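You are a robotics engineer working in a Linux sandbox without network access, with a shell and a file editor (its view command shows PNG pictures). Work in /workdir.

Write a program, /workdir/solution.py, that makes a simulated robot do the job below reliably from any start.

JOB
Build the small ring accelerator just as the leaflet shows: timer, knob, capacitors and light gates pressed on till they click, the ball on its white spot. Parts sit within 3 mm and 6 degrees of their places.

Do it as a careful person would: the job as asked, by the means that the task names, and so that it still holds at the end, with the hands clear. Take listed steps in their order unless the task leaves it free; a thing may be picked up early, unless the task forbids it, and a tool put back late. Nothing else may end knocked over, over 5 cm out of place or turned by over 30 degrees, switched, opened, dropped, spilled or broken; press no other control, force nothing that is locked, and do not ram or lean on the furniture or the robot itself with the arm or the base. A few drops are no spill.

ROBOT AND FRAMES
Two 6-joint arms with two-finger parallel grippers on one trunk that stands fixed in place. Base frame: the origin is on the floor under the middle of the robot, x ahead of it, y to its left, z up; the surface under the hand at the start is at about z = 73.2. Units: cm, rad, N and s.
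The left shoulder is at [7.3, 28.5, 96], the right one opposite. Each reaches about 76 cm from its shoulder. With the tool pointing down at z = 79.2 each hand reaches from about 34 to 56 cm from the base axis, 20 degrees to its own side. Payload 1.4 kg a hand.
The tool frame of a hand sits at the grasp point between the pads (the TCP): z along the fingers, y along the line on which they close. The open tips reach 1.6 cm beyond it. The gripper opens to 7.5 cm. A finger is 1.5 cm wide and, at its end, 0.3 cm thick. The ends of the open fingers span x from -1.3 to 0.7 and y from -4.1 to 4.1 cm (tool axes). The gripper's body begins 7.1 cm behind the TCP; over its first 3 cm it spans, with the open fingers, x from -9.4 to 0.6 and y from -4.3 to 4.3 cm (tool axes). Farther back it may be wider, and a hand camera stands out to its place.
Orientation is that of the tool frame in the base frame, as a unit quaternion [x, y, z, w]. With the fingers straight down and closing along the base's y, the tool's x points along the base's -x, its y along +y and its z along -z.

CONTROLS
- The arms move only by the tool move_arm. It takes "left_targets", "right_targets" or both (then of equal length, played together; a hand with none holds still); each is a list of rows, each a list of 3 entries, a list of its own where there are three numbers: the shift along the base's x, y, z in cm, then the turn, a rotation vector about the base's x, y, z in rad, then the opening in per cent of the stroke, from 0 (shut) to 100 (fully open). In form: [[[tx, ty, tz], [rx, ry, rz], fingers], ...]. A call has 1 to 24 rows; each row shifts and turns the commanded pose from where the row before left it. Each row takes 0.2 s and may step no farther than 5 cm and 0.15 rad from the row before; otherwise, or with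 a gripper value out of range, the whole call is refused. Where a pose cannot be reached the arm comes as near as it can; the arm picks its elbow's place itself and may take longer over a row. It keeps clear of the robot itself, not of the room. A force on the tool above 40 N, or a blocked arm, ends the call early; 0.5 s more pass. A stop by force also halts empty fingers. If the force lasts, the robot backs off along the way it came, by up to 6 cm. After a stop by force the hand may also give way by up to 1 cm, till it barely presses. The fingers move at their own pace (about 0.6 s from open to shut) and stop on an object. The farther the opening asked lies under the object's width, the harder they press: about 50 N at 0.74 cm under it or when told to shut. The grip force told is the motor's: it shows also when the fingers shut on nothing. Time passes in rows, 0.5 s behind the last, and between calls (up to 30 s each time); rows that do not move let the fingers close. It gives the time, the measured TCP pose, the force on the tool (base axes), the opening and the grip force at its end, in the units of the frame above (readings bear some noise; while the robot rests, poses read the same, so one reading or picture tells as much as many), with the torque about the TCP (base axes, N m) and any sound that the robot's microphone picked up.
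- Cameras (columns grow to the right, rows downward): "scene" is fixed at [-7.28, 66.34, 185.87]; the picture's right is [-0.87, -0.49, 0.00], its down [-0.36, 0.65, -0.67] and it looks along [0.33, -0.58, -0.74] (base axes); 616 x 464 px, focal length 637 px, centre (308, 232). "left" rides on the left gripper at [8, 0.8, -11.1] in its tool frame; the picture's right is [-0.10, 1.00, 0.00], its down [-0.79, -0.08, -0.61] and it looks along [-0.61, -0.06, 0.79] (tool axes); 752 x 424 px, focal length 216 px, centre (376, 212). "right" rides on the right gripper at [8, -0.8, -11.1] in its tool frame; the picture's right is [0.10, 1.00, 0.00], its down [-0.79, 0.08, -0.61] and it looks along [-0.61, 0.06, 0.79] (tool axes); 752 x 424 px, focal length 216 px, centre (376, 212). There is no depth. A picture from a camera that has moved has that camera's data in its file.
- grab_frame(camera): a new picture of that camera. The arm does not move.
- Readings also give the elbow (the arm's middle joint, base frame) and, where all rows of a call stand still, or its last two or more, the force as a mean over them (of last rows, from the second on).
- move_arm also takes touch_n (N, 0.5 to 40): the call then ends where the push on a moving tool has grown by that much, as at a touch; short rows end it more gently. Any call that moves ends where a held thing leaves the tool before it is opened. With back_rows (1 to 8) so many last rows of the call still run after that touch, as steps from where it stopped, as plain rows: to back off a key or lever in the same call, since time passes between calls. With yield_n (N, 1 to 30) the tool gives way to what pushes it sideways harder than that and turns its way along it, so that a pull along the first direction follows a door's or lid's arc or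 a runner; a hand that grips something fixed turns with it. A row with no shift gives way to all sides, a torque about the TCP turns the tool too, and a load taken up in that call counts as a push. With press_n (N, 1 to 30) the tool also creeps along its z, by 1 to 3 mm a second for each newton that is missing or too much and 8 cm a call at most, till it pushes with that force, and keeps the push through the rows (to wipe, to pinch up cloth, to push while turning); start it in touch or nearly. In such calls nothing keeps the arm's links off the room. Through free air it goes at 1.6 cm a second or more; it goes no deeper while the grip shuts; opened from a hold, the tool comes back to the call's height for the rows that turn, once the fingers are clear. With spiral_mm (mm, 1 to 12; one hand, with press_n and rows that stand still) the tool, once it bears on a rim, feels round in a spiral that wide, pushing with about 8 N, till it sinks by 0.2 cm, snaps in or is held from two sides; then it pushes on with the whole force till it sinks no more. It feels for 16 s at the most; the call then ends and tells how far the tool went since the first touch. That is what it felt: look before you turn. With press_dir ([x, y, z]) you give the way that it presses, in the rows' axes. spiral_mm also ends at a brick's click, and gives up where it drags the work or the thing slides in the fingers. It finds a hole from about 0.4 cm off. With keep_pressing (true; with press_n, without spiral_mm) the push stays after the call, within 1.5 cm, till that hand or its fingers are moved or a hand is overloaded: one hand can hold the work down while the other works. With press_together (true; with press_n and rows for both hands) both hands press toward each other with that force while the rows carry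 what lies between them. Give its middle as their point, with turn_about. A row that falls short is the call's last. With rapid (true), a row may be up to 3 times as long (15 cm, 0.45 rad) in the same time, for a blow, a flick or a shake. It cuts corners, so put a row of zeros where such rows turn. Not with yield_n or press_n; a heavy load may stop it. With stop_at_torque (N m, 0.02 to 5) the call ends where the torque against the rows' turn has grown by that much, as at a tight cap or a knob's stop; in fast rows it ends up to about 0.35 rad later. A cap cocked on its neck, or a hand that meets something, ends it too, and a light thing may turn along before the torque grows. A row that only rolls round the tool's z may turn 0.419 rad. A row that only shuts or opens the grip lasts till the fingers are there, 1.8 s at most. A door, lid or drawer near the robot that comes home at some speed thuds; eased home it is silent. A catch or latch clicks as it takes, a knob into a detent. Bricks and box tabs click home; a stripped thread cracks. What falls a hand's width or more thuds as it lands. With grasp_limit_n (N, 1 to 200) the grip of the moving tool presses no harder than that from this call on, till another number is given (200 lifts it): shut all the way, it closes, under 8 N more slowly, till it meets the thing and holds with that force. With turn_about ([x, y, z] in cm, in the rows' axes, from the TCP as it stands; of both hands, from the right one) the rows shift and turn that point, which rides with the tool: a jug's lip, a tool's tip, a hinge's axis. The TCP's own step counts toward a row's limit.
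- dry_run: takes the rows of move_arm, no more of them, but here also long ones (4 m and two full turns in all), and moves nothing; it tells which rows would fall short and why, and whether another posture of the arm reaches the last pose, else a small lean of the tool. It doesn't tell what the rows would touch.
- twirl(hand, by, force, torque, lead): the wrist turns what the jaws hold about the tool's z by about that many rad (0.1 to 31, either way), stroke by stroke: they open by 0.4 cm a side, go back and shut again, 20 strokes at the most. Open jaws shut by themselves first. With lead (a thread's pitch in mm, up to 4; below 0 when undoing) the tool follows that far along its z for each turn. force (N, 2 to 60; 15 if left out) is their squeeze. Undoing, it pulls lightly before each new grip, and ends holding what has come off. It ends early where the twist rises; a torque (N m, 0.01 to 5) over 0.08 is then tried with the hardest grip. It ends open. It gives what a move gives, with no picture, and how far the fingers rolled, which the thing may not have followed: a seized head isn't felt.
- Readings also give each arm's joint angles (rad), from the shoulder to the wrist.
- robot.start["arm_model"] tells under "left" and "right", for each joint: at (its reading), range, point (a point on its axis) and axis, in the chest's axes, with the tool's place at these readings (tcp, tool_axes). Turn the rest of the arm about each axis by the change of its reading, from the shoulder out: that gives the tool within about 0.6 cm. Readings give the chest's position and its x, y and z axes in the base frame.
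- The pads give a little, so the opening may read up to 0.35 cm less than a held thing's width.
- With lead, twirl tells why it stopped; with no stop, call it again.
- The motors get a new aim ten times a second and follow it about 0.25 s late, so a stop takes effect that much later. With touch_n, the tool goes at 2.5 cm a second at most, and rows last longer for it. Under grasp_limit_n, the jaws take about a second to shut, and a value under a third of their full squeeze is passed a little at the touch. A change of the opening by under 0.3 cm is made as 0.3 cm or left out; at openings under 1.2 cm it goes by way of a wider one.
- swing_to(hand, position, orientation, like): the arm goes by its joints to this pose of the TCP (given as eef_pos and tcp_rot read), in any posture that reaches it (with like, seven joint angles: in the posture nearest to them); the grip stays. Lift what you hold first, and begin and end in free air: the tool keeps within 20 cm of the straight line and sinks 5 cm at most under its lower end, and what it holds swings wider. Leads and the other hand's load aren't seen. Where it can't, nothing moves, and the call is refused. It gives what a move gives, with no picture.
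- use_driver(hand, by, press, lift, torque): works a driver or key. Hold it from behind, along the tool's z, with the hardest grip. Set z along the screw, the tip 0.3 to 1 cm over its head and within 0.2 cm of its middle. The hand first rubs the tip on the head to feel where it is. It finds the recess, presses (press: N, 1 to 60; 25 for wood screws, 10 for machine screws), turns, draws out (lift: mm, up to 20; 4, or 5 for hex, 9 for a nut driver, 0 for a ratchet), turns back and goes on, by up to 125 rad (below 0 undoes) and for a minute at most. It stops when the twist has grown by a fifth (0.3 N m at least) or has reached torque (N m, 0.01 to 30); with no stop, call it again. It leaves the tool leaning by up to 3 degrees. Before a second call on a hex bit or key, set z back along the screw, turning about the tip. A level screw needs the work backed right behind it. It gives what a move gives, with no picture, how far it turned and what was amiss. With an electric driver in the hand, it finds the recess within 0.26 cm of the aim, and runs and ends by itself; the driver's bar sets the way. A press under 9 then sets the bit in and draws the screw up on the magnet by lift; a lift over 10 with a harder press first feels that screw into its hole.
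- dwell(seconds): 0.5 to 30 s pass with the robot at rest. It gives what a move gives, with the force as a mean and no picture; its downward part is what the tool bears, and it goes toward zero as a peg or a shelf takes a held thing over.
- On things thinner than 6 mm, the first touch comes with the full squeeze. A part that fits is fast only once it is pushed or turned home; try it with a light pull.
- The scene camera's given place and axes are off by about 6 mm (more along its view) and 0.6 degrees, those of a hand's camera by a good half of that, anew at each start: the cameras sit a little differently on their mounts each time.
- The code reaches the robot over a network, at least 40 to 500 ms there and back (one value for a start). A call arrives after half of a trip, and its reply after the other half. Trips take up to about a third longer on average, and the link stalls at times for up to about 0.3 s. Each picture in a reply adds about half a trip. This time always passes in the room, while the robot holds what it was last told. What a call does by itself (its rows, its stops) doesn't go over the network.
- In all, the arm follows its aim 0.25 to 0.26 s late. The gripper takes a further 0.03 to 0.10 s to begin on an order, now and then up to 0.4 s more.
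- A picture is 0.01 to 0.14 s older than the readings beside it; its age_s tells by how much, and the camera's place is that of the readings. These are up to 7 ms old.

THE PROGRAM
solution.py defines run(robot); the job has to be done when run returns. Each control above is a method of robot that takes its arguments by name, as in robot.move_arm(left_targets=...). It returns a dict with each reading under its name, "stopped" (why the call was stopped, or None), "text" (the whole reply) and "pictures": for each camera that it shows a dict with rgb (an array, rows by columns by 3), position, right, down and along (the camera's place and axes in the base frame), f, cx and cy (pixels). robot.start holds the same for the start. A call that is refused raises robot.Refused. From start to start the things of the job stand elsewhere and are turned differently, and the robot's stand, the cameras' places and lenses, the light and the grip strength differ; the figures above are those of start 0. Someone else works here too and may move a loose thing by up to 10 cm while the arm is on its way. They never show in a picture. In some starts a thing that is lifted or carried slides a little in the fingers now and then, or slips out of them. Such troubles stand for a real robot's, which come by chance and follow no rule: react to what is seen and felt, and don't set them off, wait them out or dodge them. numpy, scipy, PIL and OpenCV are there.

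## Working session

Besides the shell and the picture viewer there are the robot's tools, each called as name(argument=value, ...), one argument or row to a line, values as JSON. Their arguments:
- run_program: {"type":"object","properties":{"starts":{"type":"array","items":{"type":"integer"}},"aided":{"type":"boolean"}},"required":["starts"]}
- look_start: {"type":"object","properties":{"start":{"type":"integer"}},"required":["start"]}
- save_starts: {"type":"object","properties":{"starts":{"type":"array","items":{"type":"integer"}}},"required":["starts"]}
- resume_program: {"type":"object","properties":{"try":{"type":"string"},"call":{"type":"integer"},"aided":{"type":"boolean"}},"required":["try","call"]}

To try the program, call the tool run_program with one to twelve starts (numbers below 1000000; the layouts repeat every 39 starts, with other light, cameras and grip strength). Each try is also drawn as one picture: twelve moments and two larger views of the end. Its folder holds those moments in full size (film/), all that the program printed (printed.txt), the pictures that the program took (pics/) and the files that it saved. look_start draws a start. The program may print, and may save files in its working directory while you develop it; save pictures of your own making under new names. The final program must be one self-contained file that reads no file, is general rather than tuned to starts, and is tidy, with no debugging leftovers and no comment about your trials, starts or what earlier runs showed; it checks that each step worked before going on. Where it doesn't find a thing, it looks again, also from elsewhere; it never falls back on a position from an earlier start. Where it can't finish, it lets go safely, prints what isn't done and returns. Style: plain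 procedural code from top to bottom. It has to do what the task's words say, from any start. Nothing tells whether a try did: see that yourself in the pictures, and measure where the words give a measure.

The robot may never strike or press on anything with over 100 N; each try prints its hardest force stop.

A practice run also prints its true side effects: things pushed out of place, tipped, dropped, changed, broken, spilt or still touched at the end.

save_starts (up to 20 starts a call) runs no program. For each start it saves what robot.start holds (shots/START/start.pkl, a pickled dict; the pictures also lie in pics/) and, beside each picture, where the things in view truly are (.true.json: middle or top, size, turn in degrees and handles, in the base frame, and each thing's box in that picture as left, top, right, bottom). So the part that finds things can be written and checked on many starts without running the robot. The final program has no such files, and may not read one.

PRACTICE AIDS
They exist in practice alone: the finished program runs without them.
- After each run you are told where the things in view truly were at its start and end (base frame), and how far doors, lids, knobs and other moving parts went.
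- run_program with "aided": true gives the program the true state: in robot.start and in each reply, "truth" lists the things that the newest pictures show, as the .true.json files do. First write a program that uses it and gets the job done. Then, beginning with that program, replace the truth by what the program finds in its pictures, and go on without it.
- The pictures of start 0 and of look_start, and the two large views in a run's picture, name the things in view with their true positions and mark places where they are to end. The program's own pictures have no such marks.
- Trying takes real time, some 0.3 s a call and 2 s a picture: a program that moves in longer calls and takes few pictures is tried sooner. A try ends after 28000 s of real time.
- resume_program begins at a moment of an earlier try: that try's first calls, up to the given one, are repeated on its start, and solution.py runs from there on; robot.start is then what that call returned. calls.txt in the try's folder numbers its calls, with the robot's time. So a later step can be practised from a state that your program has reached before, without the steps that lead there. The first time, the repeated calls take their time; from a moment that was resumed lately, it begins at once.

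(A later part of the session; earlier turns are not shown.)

```bash
cd /workdir; cat src/5_move.py src/6_plan.py
```

```text
# ---------------------------------------------------------------- clearance
# A relief is a height map of all that the arms must keep above.

GRAIN = 0.2
RELIEF_CORNER, RELIEF_SIZE = np.array([-10.0, -115.0]), (550, 1050)
RELIEF_X, RELIEF_Y = np.meshgrid(*[c + GRAIN * (np.arange(n) + 0.5) for c, n in zip(RELIEF_CORNER, RELIEF_SIZE)], indexing="ij")
DOWN = turn("y", PI)
SHELF_EDGE, SHELF_HALF = 16.5, 45.5
ROBOT_BODY = np.select([np.hypot(RELIEF_X - 6, abs(RELIEF_Y) - 30) < 7.5, (RELIEF_X < SHELF_EDGE) & (abs(RELIEF_Y) < SHELF_HALF)],
                       [101, 86.4]).astype(np.float32)


def fixed_relief():
    """The table, the robot's own body, and the leaflet and spools or, till they are found, the room where they may be."""
    x, y = RELIEF_X, RELIEF_Y
    if world.mat is None:
        heights = np.where(x > 52, np.minimum(80 + 2.1 * (x - 52), 103), 80)
    else:
        heights = np.where(on_mat(x, y), MAT_TOP, MAT_TOP - MAT_THICKNESS)
        for spool in world.spools:
            heights = np.where(np.hypot(x - spool[0, 3], y - spool[1, 3]) < 10.3, MAT_TOP + 8, heights)
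        back, along, _ = np.moveaxis(carry(inverse(world.leaflet), np.dstack([x, y, 0 * x])), -1, 0)
        heights = np.where((back > -0.2) & (abs(along) < 21.8), np.minimum(MAT_TOP + 1.5 + 2.3 * back, 103), heights)
    return np.maximum(heights, ROBOT_BODY).astype(np.float32)


def top_of(planes, x, y):
    """The height of a convex solid, given by its planes, over points of the table."""
    a, b, c, d = planes.T
    level = (0.03 - d - x[..., None] * a - y[..., None] * b) / np.where(abs(c) < 1e-6, 1e-6, c)
    top, bottom = np.where(c > -1e-6, level, 1e9).min(-1), np.where(c > -1e-6, -1e9, level).max(-1)
    return np.where(top >= bottom, top - 0.03, 0)


def heights_of(shape, T, x, y):
    back = inverse(T)
    return np.max([top_of(planes @ back, x, y) for planes in shape.planes], 0)


def raise_relief(heights, shape, T):
    back = inverse(T)
    for solid, planes in zip(shape.solids, shape.planes):
        cells = (carry(T, solid)[:, :2] - RELIEF_CORNER) / GRAIN
        area = tuple(slice(max(int(a), 0), max(int(b) + 1, 0)) for a, b in zip(cells.min(0), cells.max(0)))
        heights[area] = np.maximum(heights[area], top_of(planes @ back, RELIEF_X[area], RELIEF_Y[area]))


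def relief(without=None):
    """The relief with the board and all parts that lie about, but for one."""
    heights = world.fixed.copy()
    if world.board_known:
        raise_relief(heights, world.built, board_pose())
    for part in world.parts:
        if part is not without and part.pose is not None:
            raise_relief(heights, part.kind.shape, part.pose)
    return heights


def widened(heights, margin):
    cells = round(margin / GRAIN)
    return grown(heights, cells) if cells < 5 else cv2.dilate(heights, np.ones((2 * cells - 1,) * 2))


def headroom(heights, points):
    """How far the lowest of each set of points stays above the relief."""
    i, j = (((points[..., k] - RELIEF_CORNER[k]) / GRAIN).clip(0, RELIEF_SIZE[k] - 1).astype(np.int32) for k in (0, 1))
    ground = np.take(heights.reshape(*heights.shape[:-2], -1), i * RELIEF_SIZE[1] + j, -1, mode="clip")
    return (points[..., 2] - ground).min(-1)


def ring_of(corners, spacing):
    """Points along a closed polygon."""
    corners = np.array(corners, float)
    return np.concatenate([np.linspace(a, b, int(norm(b - a) / spacing) + 1, endpoint=False)
                           for a, b in zip(corners, np.roll(corners, -1, 0))])


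def finger_cloud():
    rings = []
    for z in (FINGER_TIP, 1.2, 0.8, 0.3, -0.3, -1.1, -2, -3, -4, -4.9, -6.2):
        far, thickness = (np.interp(-z, -FINGER_SECTIONS[:, 0], FINGER_SECTIONS[:, k]) for k in (1, 2))
        rings.append(ring_of([(0.6, 0, z), (0.6, thickness, z), (far, min(thickness, 0.3 + thickness / 2), z), (far, 0, z)],
                             0.45 + 0.2 * (FINGER_TIP - z)))
    return np.concatenate(rings)


FINGER_CLOUD = finger_cloud()
CUBE = np.array([v for v in itertools.product((-1, 0, 1), repeat=3) if any(v)], float)
PALM_CLOUD = np.concatenate([ring_of(rectangle(-9.5, 0.7, -4.5, 4.5, z), 2) for z in (-6.6, -10.4)] + [cylinder(shift(-4.4, 0, -16), 3.8, 3)])


def hand_cloud(arm, opening):
    """Points on the fingers, the palm, the camera and its stalk, in the tool's frame."""
    finger = FINGER_CLOUD + [0, opening / 2, 0]
    camera = carry(arm.mount, 1.3 * CUBE - [0, 0, 0.5])
    return np.concatenate([finger, finger * [1, -1, 1], PALM_CLOUD, camera, np.linspace(camera.mean(0), (0, 0, -13), 5)])


def arm_cloud(arm, q):
    """Points round the wrist and the forearm."""
    elbow, pitch, yaw, _ = (frame[..., :3, 3] for frame in true_frames(arm, q))
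    bowl = 5 * unit(CUBE[CUBE[:, 2] <= 0])
    return np.concatenate([middle[..., None, :] + bowl for middle in (yaw, pitch, 0.6 * pitch + 0.4 * elbow)], -2)


def travel_room(arm, q, heights):
    """The headroom of the hand, its load and the wrist at these joint readings."""
    cloud = hand_cloud(arm, arm.opening)[::2]
    if arm.load is not None:
        cloud = np.r_[cloud, carry(arm.in_hand, arm.load.kind.shape.points[::4])]
    return np.minimum(headroom(heights, carry(tool_at(arm, q), cloud)), headroom(heights, arm_cloud(arm, q)))


# ---------------------------------------------------------------- moving

def read_arms(reply):
    world.reply = reply
    world.clicked |= any(line.startswith("heard") and ("snap" in line or "click" in line) for line in reply["text"].splitlines())
    for arm in world.arms:
        arm.q = np.delete(reply[arm.name + "_joint angles"], 2)
        arm.opening = max(reply[arm.name + "_opening"], 0.0)
        arm.force = np.array(reply[arm.name + "_ft_force"])


def tool_now(arm):
    return tool_at(arm, arm.q)


def stated_tool(arm, q):
    return arm.base @ link_frames(arm, q)[3]


def send(arm, steps, **options):
    """Plays steps of shift and turn; tells whether something stopped them."""
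    for first in range(0, len(steps), 24):
        rows = [[step[:3].tolist(), step[3:].tolist(), 100 * arm.grip / STROKE] for step in steps[first:first + 24]]
        read_arms(world.robot.move_arm(**{arm.name + "_targets": rows}, **options))
        for step in steps[first:first + 24]:
            arm.aim = moved(arm.aim, step)
        if world.reply["stopped"] or "out of reach" in world.reply["text"]:
            arm.aim = stated_tool(arm, arm.q)
            return True
    return False


def lag(arm):
    """How far the command lies ahead of the tool. The joints are soft, so this grows with any push."""
    return stride(stated_tool(arm, arm.q), arm.aim)


def ease(arm, free_lag):
    """Takes back what the command has gained since the tool last moved freely."""
    back = free_lag - lag(arm)
    n = int(max(norm(back[:3]) / 0.8, norm(back[3:]) / 0.05)) + 1
    send(arm, [back / n] * n)


def steps_through(arm, path, length=4.5):
    """The steps along a path of joint readings, each short enough for one row."""
    steps = []
    for a, b in zip(path, path[1:]):
        for n in itertools.count(1):
            poses = stated_tool(arm, np.linspace(a, b, n + 1))
            leg = np.array([stride(A, B) for A, B in zip(poses, poses[1:])])
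            if norm(leg[:, :3]).max() < length and norm(leg[:, 3:]).max() < 0.145:
                break
        steps += list(leg)
    return steps


def line_to(arm, q, T):
    """The joint readings along the straight line from q to a pose."""
    start = tool_at(arm, q)
    way = stride(start, T)
    n = int(norm(way[:3]) / 4.2) + 1
    return [q, *nearest_joints(arm, np.array([moved(start, way * k / n) for k in range(1, n + 1)]))]


def glide(arm, T, **options):
    """A straight move; tells whether something stopped it."""
    return send(arm, steps_through(arm, line_to(arm, arm.q, T)), **options)


def miss(arm, T, size):
    """How far a thing of this size at the tool is from where it would be with the tool at T."""
    way = stride(tool_now(arm), T)
    return np.hypot(norm(way[:3] * [1, 1, 0.3]), size * norm(way[3:]))


def settle(arm, T, size, tolerance, tries):
    """Corrects the command till friction no longer keeps the tool from a pose, but does not force it there."""
    first = lag(arm)
    for _ in range(tries):
        if miss(arm, T, size) < tolerance:
            return
        note("   settle", stride(tool_now(arm), T) * [10, 10, 10, 57, 57, 57])
        glide(arm, T)
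        if norm((lag(arm) - first)[:3]) > 1.6:
            note("   settle in contact", (lag(arm) - first)[:3])
            ease(arm, first)
            return


def lower(arm, T, floor, step, steer_above=-9.0):
    """Lowers the tool along the vertical through T to a height above it; tells whether something held it first."""
    first = arm.free_lag = lag(arm)
    for _ in range(30):
        now = tool_now(arm)
        height = now[2, 3] - T[2, 3]
        if height < floor + 0.15:
            return False
        note("   lower", stride(now, T) * [10, 10, 10, 57, 57, 57], "lag", (lag(arm) - first)[:3] * 10, arm.force)
        if height > steer_above:
            drop = min(max(step, 0.6 * (height - floor) * (floor >= 0)), height - floor)
            stopped = glide(arm, shift(z=height - drop) @ T, **({"touch_n": 10} if drop > 1.5 else {}))
        else:
            drop = 2 * step
            stopped = glide(arm, shift(z=-drop) @ now)
        if stopped:
            raise Trouble("the way down is stopped: " + str(world.reply["stopped"]))
        if now[2, 3] - tool_now(arm)[2, 3] > 0.8 * drop:
            arm.free_lag = lag(arm)
        if arm.free_lag[2] - lag(arm)[2] > 0.85 or first[2] - lag(arm)[2] > 2:
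            break
    return True


def rise(arm, height):
    """Goes straight up, in short steps at first; tells whether something held the tool back."""
    T, first = tool_now(arm), lag(arm)
    for z in [z for z in (0.5, 1.2) if z < height - 0.3] + [height]:
        glide(arm, shift(z=z) @ T)
        note("   rise", stride(tool_now(arm), T) * [10, 10, 10, 57, 57, 57], "lag", (lag(arm) - first)[:3] * 10, arm.force)
        if lag(arm)[2] - first[2] > 1.1:
            ease(arm, first)
            return True
    return False


def withdraw(arm, least=0.0):
    """Goes straight up till the fingers have room to open fully."""
    hands = np.concatenate([hand_cloud(arm, opening) for opening in np.linspace(arm.opening, STROKE, 3)])
    height = np.clip(0.9 - headroom(widened(relief(), 0.4), carry(tool_now(arm), hands)), least, 7)
    if height > 0.3 and rise(arm, height):
        set_grip(arm, arm.opening + 1.5)
        rise(arm, height)


def circle(arm, step, radius):
    """Leads the command along a spiral that closes in on where a step ends, rocking it about the vertical."""
    radii, angles = np.linspace(radius, 0.15, 22), np.linspace(0, 5 * PI, 22) + 20 * radius
    spiral = radii[:, None] * np.c_[np.cos(angles), np.sin(angles), np.zeros((22, 3)), 0.06 * np.sin(1.7 * angles)]
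    send(arm, np.diff([np.zeros(6), *(step + spiral), step], axis=0))


def set_grip(arm, opening, **options):
    arm.grip = float(np.clip(opening, 0, STROKE))
    send(arm, [np.zeros(6)], **options)


TUCKED = np.array([0.0, 1.55, 1.25, PI / 2, 0.0])
RISES = (0, 1.5, 3, 4.5, 6, 8, 12, 18, 25)


def ways_up(arm, T, heights):
    """The heights above a pose at which the arm is in free air, with its joint readings there."""
    q = nearest_joints(arm, shift(z=RISES) @ T)
    free = (travel_room(arm, q, heights) > 0.9) & (slack(q) > min(slack(q[0]), 0) - 0.1)
    return [(rise, joints) for rise, joints, usable in zip(RISES, q, free) if usable] or [(0, q[0])]


def route(arm, goal):
    """The lowest free way to a pose: straight up, over by the joints, and straight down."""
    start, bare = tool_now(arm), relief()
    for heights in (np.maximum(widened(bare, 1.4), MAT_TOP + 4), widened(bare, 0.4)):
        pairs = sorted(itertools.product(ways_up(arm, start, heights), ways_up(arm, goal, heights)), key=lambda p: p[0][0] + p[1][0])
        for tucked, ((first, a), (last, b)) in itertools.product((False, True), pairs):
            over = [a, np.r_[a[0], TUCKED], np.r_[b[0], TUCKED], b] if tucked else [a, b]
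            samples = np.concatenate([np.linspace(p, r, 3 + int(25 * abs(r - p).max()))[1:-1] for p, r in zip(over, over[1:])])
            high_ends = [q for q in (a, b) if tool_at(arm, q)[2, 3] > MAT_TOP + 9]
            if travel_room(arm, samples, heights).min() > min([0.8] + [travel_room(arm, q, heights) - 0.2 for q in high_ends]):
                up = line_to(arm, arm.q, shift(z=first) @ start) if first else []
                return [leg for leg in (up, over, line_to(arm, b, goal) if last else []) if leg]
    raise Trouble("no free way leads there")


def travel(arm, goal):
    """Takes the tool to a pose through free air, after parking the other arm."""
    if slack(joints_for(arm, goal)) < 0:
        raise Trouble("a pose lies out of reach")
    for other in world.arms:
        if other is not arm and not other.parked:
            park(other)
    drive(arm, goal)


def drive(arm, goal):
    arm.parked = False
    steps = []
    for leg in route(arm, goal):
        steps += steps_through(arm, leg) + [np.zeros(6)]
    if send(arm, steps) or norm(stride(tool_now(arm), goal)[:3]) > 2.5:
        raise Trouble("the arm has not arrived: " + str(world.reply["stopped"]))


def park(arm):
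    drive(arm, tool_at(arm, np.r_[-0.9, TUCKED]))
    arm.parked = True


# ---------------------------------------------------------------- looking

def wait(seconds):
    read_arms(world.robot.dwell(seconds=seconds))


def snap(arm):
    """A view from the hand's camera, taken when the arm has come to rest."""
    if arm.q[2] < LEAST_ELBOW + 0.08:
        wait(1)
    for _ in range(3):
        picture = world.robot.grab_frame(camera=arm.name)["pictures"][arm.name]
        view = make_view(arm, picture)
        if norm(stride(stated_tool(arm, arm.q) @ arm.stated_mount, camera_of(picture)) * [1, 1, 1, 20, 20, 20]) < 0.5:
            break
        note("  still moving")
        wait(1)
    return view


def viewpoints(arm, target, distance, direction=(0, 0, -1)):
    """Free tool poses that show the target beside the gripper, each with how poorly it does so."""
    yaw, pitch, aside, away = (grid.ravel() for grid in np.meshgrid(
        np.arange(-180, 180, 15) * DEG, np.arange(10, 125, 12) * DEG, (-0.45, 0, 0.45), distance * np.array([1, 1.25, 1.6, 2])))
    mount = calibration(arm)[1]
    tools = turn("z", yaw) @ turn("y", -pitch) @ DOWN
    rays = unit(np.einsum("nij,nj->ni", (tools @ mount)[:, :3, :3], np.c_[aside, np.full(len(yaw), -0.35), np.ones(len(yaw))]))
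    tools[:, :3, 3] = target - away[:, None] * rays - (tools @ mount)[:, :3, 3]
    q = joints_for(arm, tools)
    k = np.flatnonzero((slack(q) > 0.12) & (rays[:, 2] < -0.35))
    if len(k):
        clear = in_sight(target - away[k, None] * rays[k], target) | (world.mat is None)
        k = k[clear & (travel_room(arm, q[k], widened(relief(), 1.4)) > 2)]
    costs = away[k] / distance + 2.5 * (1 - rays[k] @ unit(np.array(direction, float))) + 0.3 * abs(aside[k])
    return tools[k], q[k], costs


def look_at(target, distance, direction=(0, 0, -1), arms=None):
    """A view of the target by whichever hand gives the best one."""
    choices = []
    for arm in arms or world.arms:
        tools, q, costs = viewpoints(arm, target, distance, direction)
        costs = costs + 0.04 * norm(q - arm.q) + 0.25 * abs(q[:, 5])
        choices += [(costs[k], arm, tools[k]) for k in np.argsort(costs)[:1]]
    if not choices:
        raise Trouble("no camera can be brought there")
    _, arm, T = min(choices, key=lambda choice: choice[0])
    travel(arm, T)
    return snap(arm)


def find_board():
    """Looks over the table from above till the board is found."""
    for x, y in itertools.product((36, 42, 30), (-18, -34, -2, 14)):
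        with suppress(Trouble):
            if search_board(look_at(np.array([x, y, BOARD_TOP]), 34, (0.2, 0, -1), [world.arms[y < 0]])):
                world.board_known, world.board_lost = True, False
                return
    raise Trouble("the board is not to be found")


def calibrate(arm, count):
    """Shows the board to one hand camera in postures that differ as much as they can."""
    tools, q, costs = viewpoints(arm, board_pose()[:3, 3], 24)
    good = costs < costs.min() + 0.75
    tools, q, views = tools[good], q[good], []
    used = [q[costs[good].argmin()]]
    for _ in range(count - 1):
        used.append(q[norm((q[:, None] - np.array(used)) * [2, 2, 2, 1, 1, 0.7]).min(1).argmax()])
    for goal in [tool_at(arm, joints) for joints in used[:1] + sorted(used[1:], key=lambda joints: joints[5])]:
        with suppress(Trouble):
            travel(arm, goal)
            view = snap(arm)
            if (views and track_board(view)) or search_board(view):
                views.append(view)
    if len(views) < 4:
        raise Trouble(f"the {arm.name} arm cannot be calibrated")
    return views


def set_up(robot):
    world.__dict__.clear()
    world.robot, world.parts, world.built, world.arms = robot, [], BARE_BOARD, []
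    world.mat, world.upset = None, set()
    world.board_known = world.board_lost = world.clicked = False
    world.fixed = fixed_relief()
    world.state = np.zeros(48)
    world.doubt = np.diag(np.r_[ERROR_SPREAD, ERROR_SPREAD, 1, 1, 1, 1, 1, DEG] ** 2)
    for k, (name, side) in enumerate((("left", -1), ("right", 1))):
        world.arms.append(Record(name=name, side=side, slot=np.arange(21) + 21 * k, base=shift(6, -30 * side, 96),
                                 grip=STROKE, load=None, balance=np.zeros(3, np.float32), parked=False))
    read_arms(robot.start)
    for arm in world.arms:
        picture = robot.start["pictures"][arm.name]
        arm.aim = stated_tool(arm, arm.q)
        arm.mount = arm.stated_mount = inverse(stated_tool(arm, arm.q)) @ camera_of(picture)
        find_camera_mount(arm, make_view(arm, picture))


# ---------------------------------------------------------------- planning
# A move takes one part with one grasp either to its place or to a stop on the mat.

MARGINS = np.array([(0.2, np.inf), (0.4, 1.5), (0.8, 0.5), (1.6, 0.2)])
STOP_COST = 3.0
PLAY = {"take": 1.0, "fetch": 2.2, "stop": 1.0, "place": 0.6}
# To fetch a far part the jaws may meet it askew; it turns to lie flat between them.
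SKEWS = [(shift(z=1) @ turn("z", roll * DEG) @ turn("x", lean * DEG) @ shift(z=-1), 1 + np.hypot(roll, lean) / 8)
         for roll in (-24, -12, 0, 12, 24) for lean in (-24, -12, 0, 12, 24) if 0 < np.hypot(roll, lean) < 30]


def relief_levels(part):
    heights = relief(part)
    return np.array([widened(heights, margin) for margin in MARGINS[:, 0]])


def opened_hands(arm, openings):
    shut = hand_cloud(arm, 0)
    return shut + np.minimum(openings, STROKE)[:, None, None] * (hand_cloud(arm, 1) - shut)


def posture_costs(arm, kind, tools, q, purpose):
    """Joints near their limits, a straight elbow and leaning tools are poor; at a place, so is a slanting view."""
    costs = 8 * (0.16 - slack(q)).clip(0) + (6 if purpose == "place" else 1.5) * (0.9 - q[:, 2]).clip(0)
    if purpose != "place":
        return costs + 0.4 * np.arccos(-tools[:, 2, 2].clip(-1, 1)) ** 2
    lean = np.arccos(-tools[:, 2, 2].clip(-1, 1))
    slant = np.arccos(tools[:, 2, :3] @ unit(arm.mount[:3, 3]))
    return costs + (lean / (0.3 if kind.clicks else 0.5)) ** 2 + 1.5 * slant ** 2


def viable_grasps(kind, T, purpose, skew=np.eye(4)):
    """The twins and grasps that come from above and clear both the part itself and its ground."""
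    own = np.full(RELIEF_SIZE, MAT_TOP - 0.4, np.float32)
    raise_relief(own, kind.shape, T)
    tools = (T @ kind.twins)[:, None] @ (kind.tools @ skew)
    twin, grasp = np.nonzero((tools[..., 2, 2] < -0.45) & (abs(tools[..., 2, 1]) < 0.3))
    free = headroom(own, carry(tools[twin, grasp], opened_hands(world.arms[0], kind.widths[grasp] + PLAY[purpose]))) > 0
    return twin[free], grasp[free]


def grasp_costs(kind, T, levels, purpose, skew=np.eye(4), viable=None):
    """For each arm and grasp: its cost on a part with pose T, and on which twin of that pose."""
    twin, grasp = viable or viable_grasps(kind, T, purpose, skew)
    tools = (T @ kind.twins)[twin] @ kind.tools[grasp] @ skew
    costs = np.full((2, len(kind.twins), len(kind.tools)), np.inf)
    for arm, table in zip(world.arms, costs):
        q, raised = joints_for(arm, np.array([tools, shift(z=2 + kind.engage) @ tools]))
        k = np.flatnonzero((slack(q) > 0.04) & (slack(raised) > 0.03))
        if len(k):
            hands = opened_hands(arm, kind.widths[grasp[k]] + PLAY[purpose])
            rooms = headroom(levels, carry(tools[k], hands))
            if T[0, 3] < SHELF_EDGE + 14:
                rooms = np.minimum(rooms, 10 * headroom(ROBOT_BODY, carry(stated_tool(arm, q[k]), hands)))
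            cost = posture_costs(arm, kind, tools[k], q[k], purpose) + 3 * (0.4 - rooms[0]).clip(0)
            cost += np.where(rooms < 0.12, MARGINS[:, 1:], 0).sum(0)
            table[twin[k], grasp[k]] = np.where(headroom(levels[-1], arm_cloud(arm, q[k])) > 0.5, cost, np.inf)
    return costs.min(1), costs.argmin(1)


def stops_for(kind, rest, levels):
    """Poses in which a part can be set down on free bits of the mat."""
    free = (levels[0] < MAT_TOP + 0.05) & on_mat(RELIEF_X, RELIEF_Y, 0.5)
    room = cv2.distanceTransform(free.astype(np.uint8), cv2.DIST_L2, 5) * GRAIN
    stops, points = [], kind.shape.points[::2]
    for arms in (world.arms, world.arms[1:]):
        away = np.max([abs(np.hypot(RELIEF_X - arm.base[0, 3], RELIEF_Y - arm.base[1, 3]) - 36) for arm in arms], 0)
        merit = np.where(room > 2.5, np.minimum(room, kind.radius + 5) - 0.3 * (away - 4).clip(0), -np.inf)
        for _ in range(5):
            cell = np.unravel_index(merit.argmax(), merit.shape)
            if np.isfinite(merit[cell]):
                x, y = RELIEF_X[cell], RELIEF_Y[cell]
                merit[np.hypot(RELIEF_X - x, RELIEF_Y - y) < 4] = -np.inf
                poses = shift(x, y, MAT_TOP) @ turn("z", np.arange(0, 360 / len(kind.twins), 30) * DEG) @ rest
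                clouds = carry(poses, points)
                stops += list(poses[(headroom(levels[2], clouds) > -0.1) & on_mat(clouds[..., 0], clouds[..., 1], 0.3).all(1)])
    return stops


def rests_of(kind):
    """The ways in which a part may be set down; any will do for a kind that has been upset."""
    return kind.rests if kind.name in world.upset else kind.rests[:kind.usual_rests]


def free_places(kind):
    return [place for place in kind.places if all(part.place is not place for part in world.parts)]


def plan_move(part, places):
    """The first move of the cheapest way to bring a part to one of the places or, without any, out of the way."""
    kind, levels = part.kind, relief_levels(part)
    ways = [(*grasp_costs(kind, part.pose, levels, "take"), np.eye(4), 0.0)]
    if (ways[0][0] + kind.costs + part.blame).min() > 3:
        ways += [(*grasp_costs(kind, part.pose, levels, "fetch", skew), skew, cost) for skew, cost in SKEWS]
    offers = np.array([costs + extra for costs, _, _, extra in ways])
    taking = offers.min(0) + kind.costs + part.blame
    if not np.isfinite(taking).any():
        return None
    ends = [board_pose() @ shift(z=kind.drop) @ place for place in places]
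    tables = [grasp_costs(kind, T, levels, "place") for T in ends]
    totals = np.array([costs for costs, _ in tables] + [np.full(taking.shape, np.inf)])
    stop_cost = STOP_COST + part.stops
    if (taking + totals).min() > taking.min() + totals.min() + stop_cost + 0.5 or not np.isfinite(totals).any():
        for rest in rests_of(kind):
            viable = viable_grasps(kind, shift(30, 0, MAT_TOP) @ rest, "stop")
            stops = [T for T in stops_for(kind, rest, levels) if places or norm(T[:2, 3] - part.pose[:2, 3]) > 8]
            tables += [grasp_costs(kind, T, levels, "stop", viable=viable) for T in stops]
            ends += stops
        at_stops = np.array([costs for costs, _ in tables[len(places):]]).reshape(-1, *taking.shape)
        direct = totals[:-1]
        onward = np.full(len(at_stops), np.inf if places else 0.0)
        for _ in range(4):
            totals = np.concatenate([direct, at_stops + stop_cost + onward[:, None, None], totals[-1:]])
            onward = np.minimum(onward, (at_stops + kind.costs + totals.min(0)).min((1, 2)))
    end, a, g = np.unravel_index((taking + totals).argmin(), totals.shape)
    if not np.isfinite(taking[a, g] + totals[end, a, g]):
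        return None
    _, twins, skew, askew = ways[offers[:, a, g].argmin()]
    twin_here, twin_there = kind.twins[twins[a, g]], kind.twins[tables[end][1][a, g]]
    return Record(part=part, arm=world.arms[a], index=(a, g), grasp=twin_here @ kind.tools[g], skew=skew,
                  width=kind.widths[g], play=PLAY["fetch" if askew else "take"], twin=twin_there @ inverse(twin_here),
                  place=places[end] if end < len(places) else None, end=ends[end], cost=taking[a, g] + totals[end, a, g])


def blame_for(move):
    """What a move that fails adds to the cost of its grasp and of those like it."""
    kind, (a, g) = move.part.kind, move.index
    unlike = norm(((kind.twins @ kind.tools[g])[:, None] - kind.tools)[..., :3, :].reshape(len(kind.twins), -1, 12)).min(0)
    return np.outer(np.where(np.arange(2) == a, 1, 0.3), np.exp(-unlike ** 2))


def in_the_way(part):
    """The nearest loose part of the kit without which this one could be moved."""
    others = [other for other in world.parts if other is not part and other.pose is not None and other.kind.places]
    for other in sorted(others, key=lambda other: norm(other.pose[:3, 3] - part.pose[:3, 3]))[:4]:
        T, other.pose = other.pose, None
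        move = plan_move(part, free_places(part.kind))
        other.pose = T
        if move is not None:
            return other
    return None


def ways_to_drag(part):
    """The free shifts along the table, those first that leave the part easiest to grip."""
    kind, levels, T = part.kind, relief_levels(part), laid_down(part.kind, part.pose)
    ground = widened(np.where(ROBOT_BODY > 0, MAT_TOP - MAT_THICKNESS, relief(part)).astype(np.float32), 0.2)
    offers = []
    for heading, length in itertools.product(np.arange(0, 360, 20) * DEG, (3, 6)):
        way = length * np.array([np.cos(heading), np.sin(heading), 0])
        end = shift(*way) @ T
        room = headroom(ground, carry(shift(*np.outer(way, np.linspace(0.2, 1, 6))) @ T, kind.shape.points[::2])).min()
        if room > -0.3 and may_lie_at(*middle_of(kind, end)[:2]):
            cost = min((grasp_costs(kind, end, levels, "take")[0] + kind.costs).min(), 20)
            offers.append((cost + 0.4 * norm((end - board_pose())[:2, 3]) + 12 * (room < -0.1), way))
    return [way for _, way in sorted(offers, key=lambda offer: offer[0])]


def plan_drag(part):
    """The arm, the tool pose with the shut fingertips on top of the part, and the shift to drag it by."""
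    kind, middle, heights = part.kind, middle_of(part.kind, part.pose), widened(relief(part), 0.4)
    x, y = np.meshgrid(*[c + np.arange(-12, 13) * 0.25 for c in middle[:2]])
    tops = cv2.erode(heights_of(kind.shape, part.pose, x, y), np.ones((3, 3)))
    spots = np.dstack([x, y, tops])[tops > tops.max() - 0.15][::2]
    yaw, lean, roll = (grid.ravel() * DEG for grid in np.meshgrid(np.arange(0, 360, 15), (15, 30, 40, 48, 55), np.arange(0, 360, 30)))
    turns = turn("z", yaw) @ turn("y", lean) @ DOWN @ turn("z", roll)
    tips = carry(turns, rectangle(-0.73, 0.6, -0.3, 0.3, FINGER_TIP))
    weights = np.exp(-10 * tips[..., 2:])
    tools = (shift(*np.moveaxis(spots[:, None] - (weights * tips).sum(1) / weights.sum(1), -1, 0)) @ turns).reshape(-1, 4, 4)
    plain_costs = (norm(spots - middle)[:, None] + 2 * lean ** 2).ravel()
    for way in ways_to_drag(part)[:6]:
        offers = []
        for arm in world.arms:
            q = joints_for(arm, np.array([tools, shift(*way) @ tools, shift(z=1.5) @ tools]))
            costs = np.where(slack(q).min(0) > 0.04, plain_costs + 8 * (0.3 - slack(q).min(0)).clip(0), np.inf)
            k = np.argsort(costs)[:min(np.isfinite(costs).sum(), 3000)]
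            hand = hand_cloud(arm, 0)
            rooms = [headroom(heights, carry(shift(*share * way) @ tools[k], hand)) for share in (0, 0.5, 1)]
            rooms += [headroom(ROBOT_BODY, carry(stated_tool(arm, q[0, k]), hand)), headroom(heights, arm_cloud(arm, q[0, k]))]
            offers += [(costs[i], arm, tools[i]) for i in k[np.min(rooms, 0) > 0.4][:1]]
        if offers:
            return *min(offers, key=lambda offer: offer[0])[1:], way
    return None


def stop_for_load(arm):
    """The best stop for the part as it sits in the hand."""
    kind = Record(**{**vars(arm.load.kind), "tools": inverse(arm.in_hand)[None], "widths": np.array([arm.width])})
    levels, a, offers = relief_levels(arm.load), int(arm is world.arms[1]), []
    for rest in rests_of(kind):
        viable = viable_grasps(kind, shift(30, 0, MAT_TOP) @ rest, "stop")
        for T in stops_for(kind, rest, levels):
            costs, twins = grasp_costs(kind, T, levels, "stop", viable=viable)
            offers.append((costs[a, 0], T @ kind.twins[twins[a, 0]]))
    cost, T = min(offers, key=lambda offer: offer[0], default=(np.inf, None))
    if not np.isfinite(cost):
        raise Trouble("there is no room to set the part down")
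    return T
```

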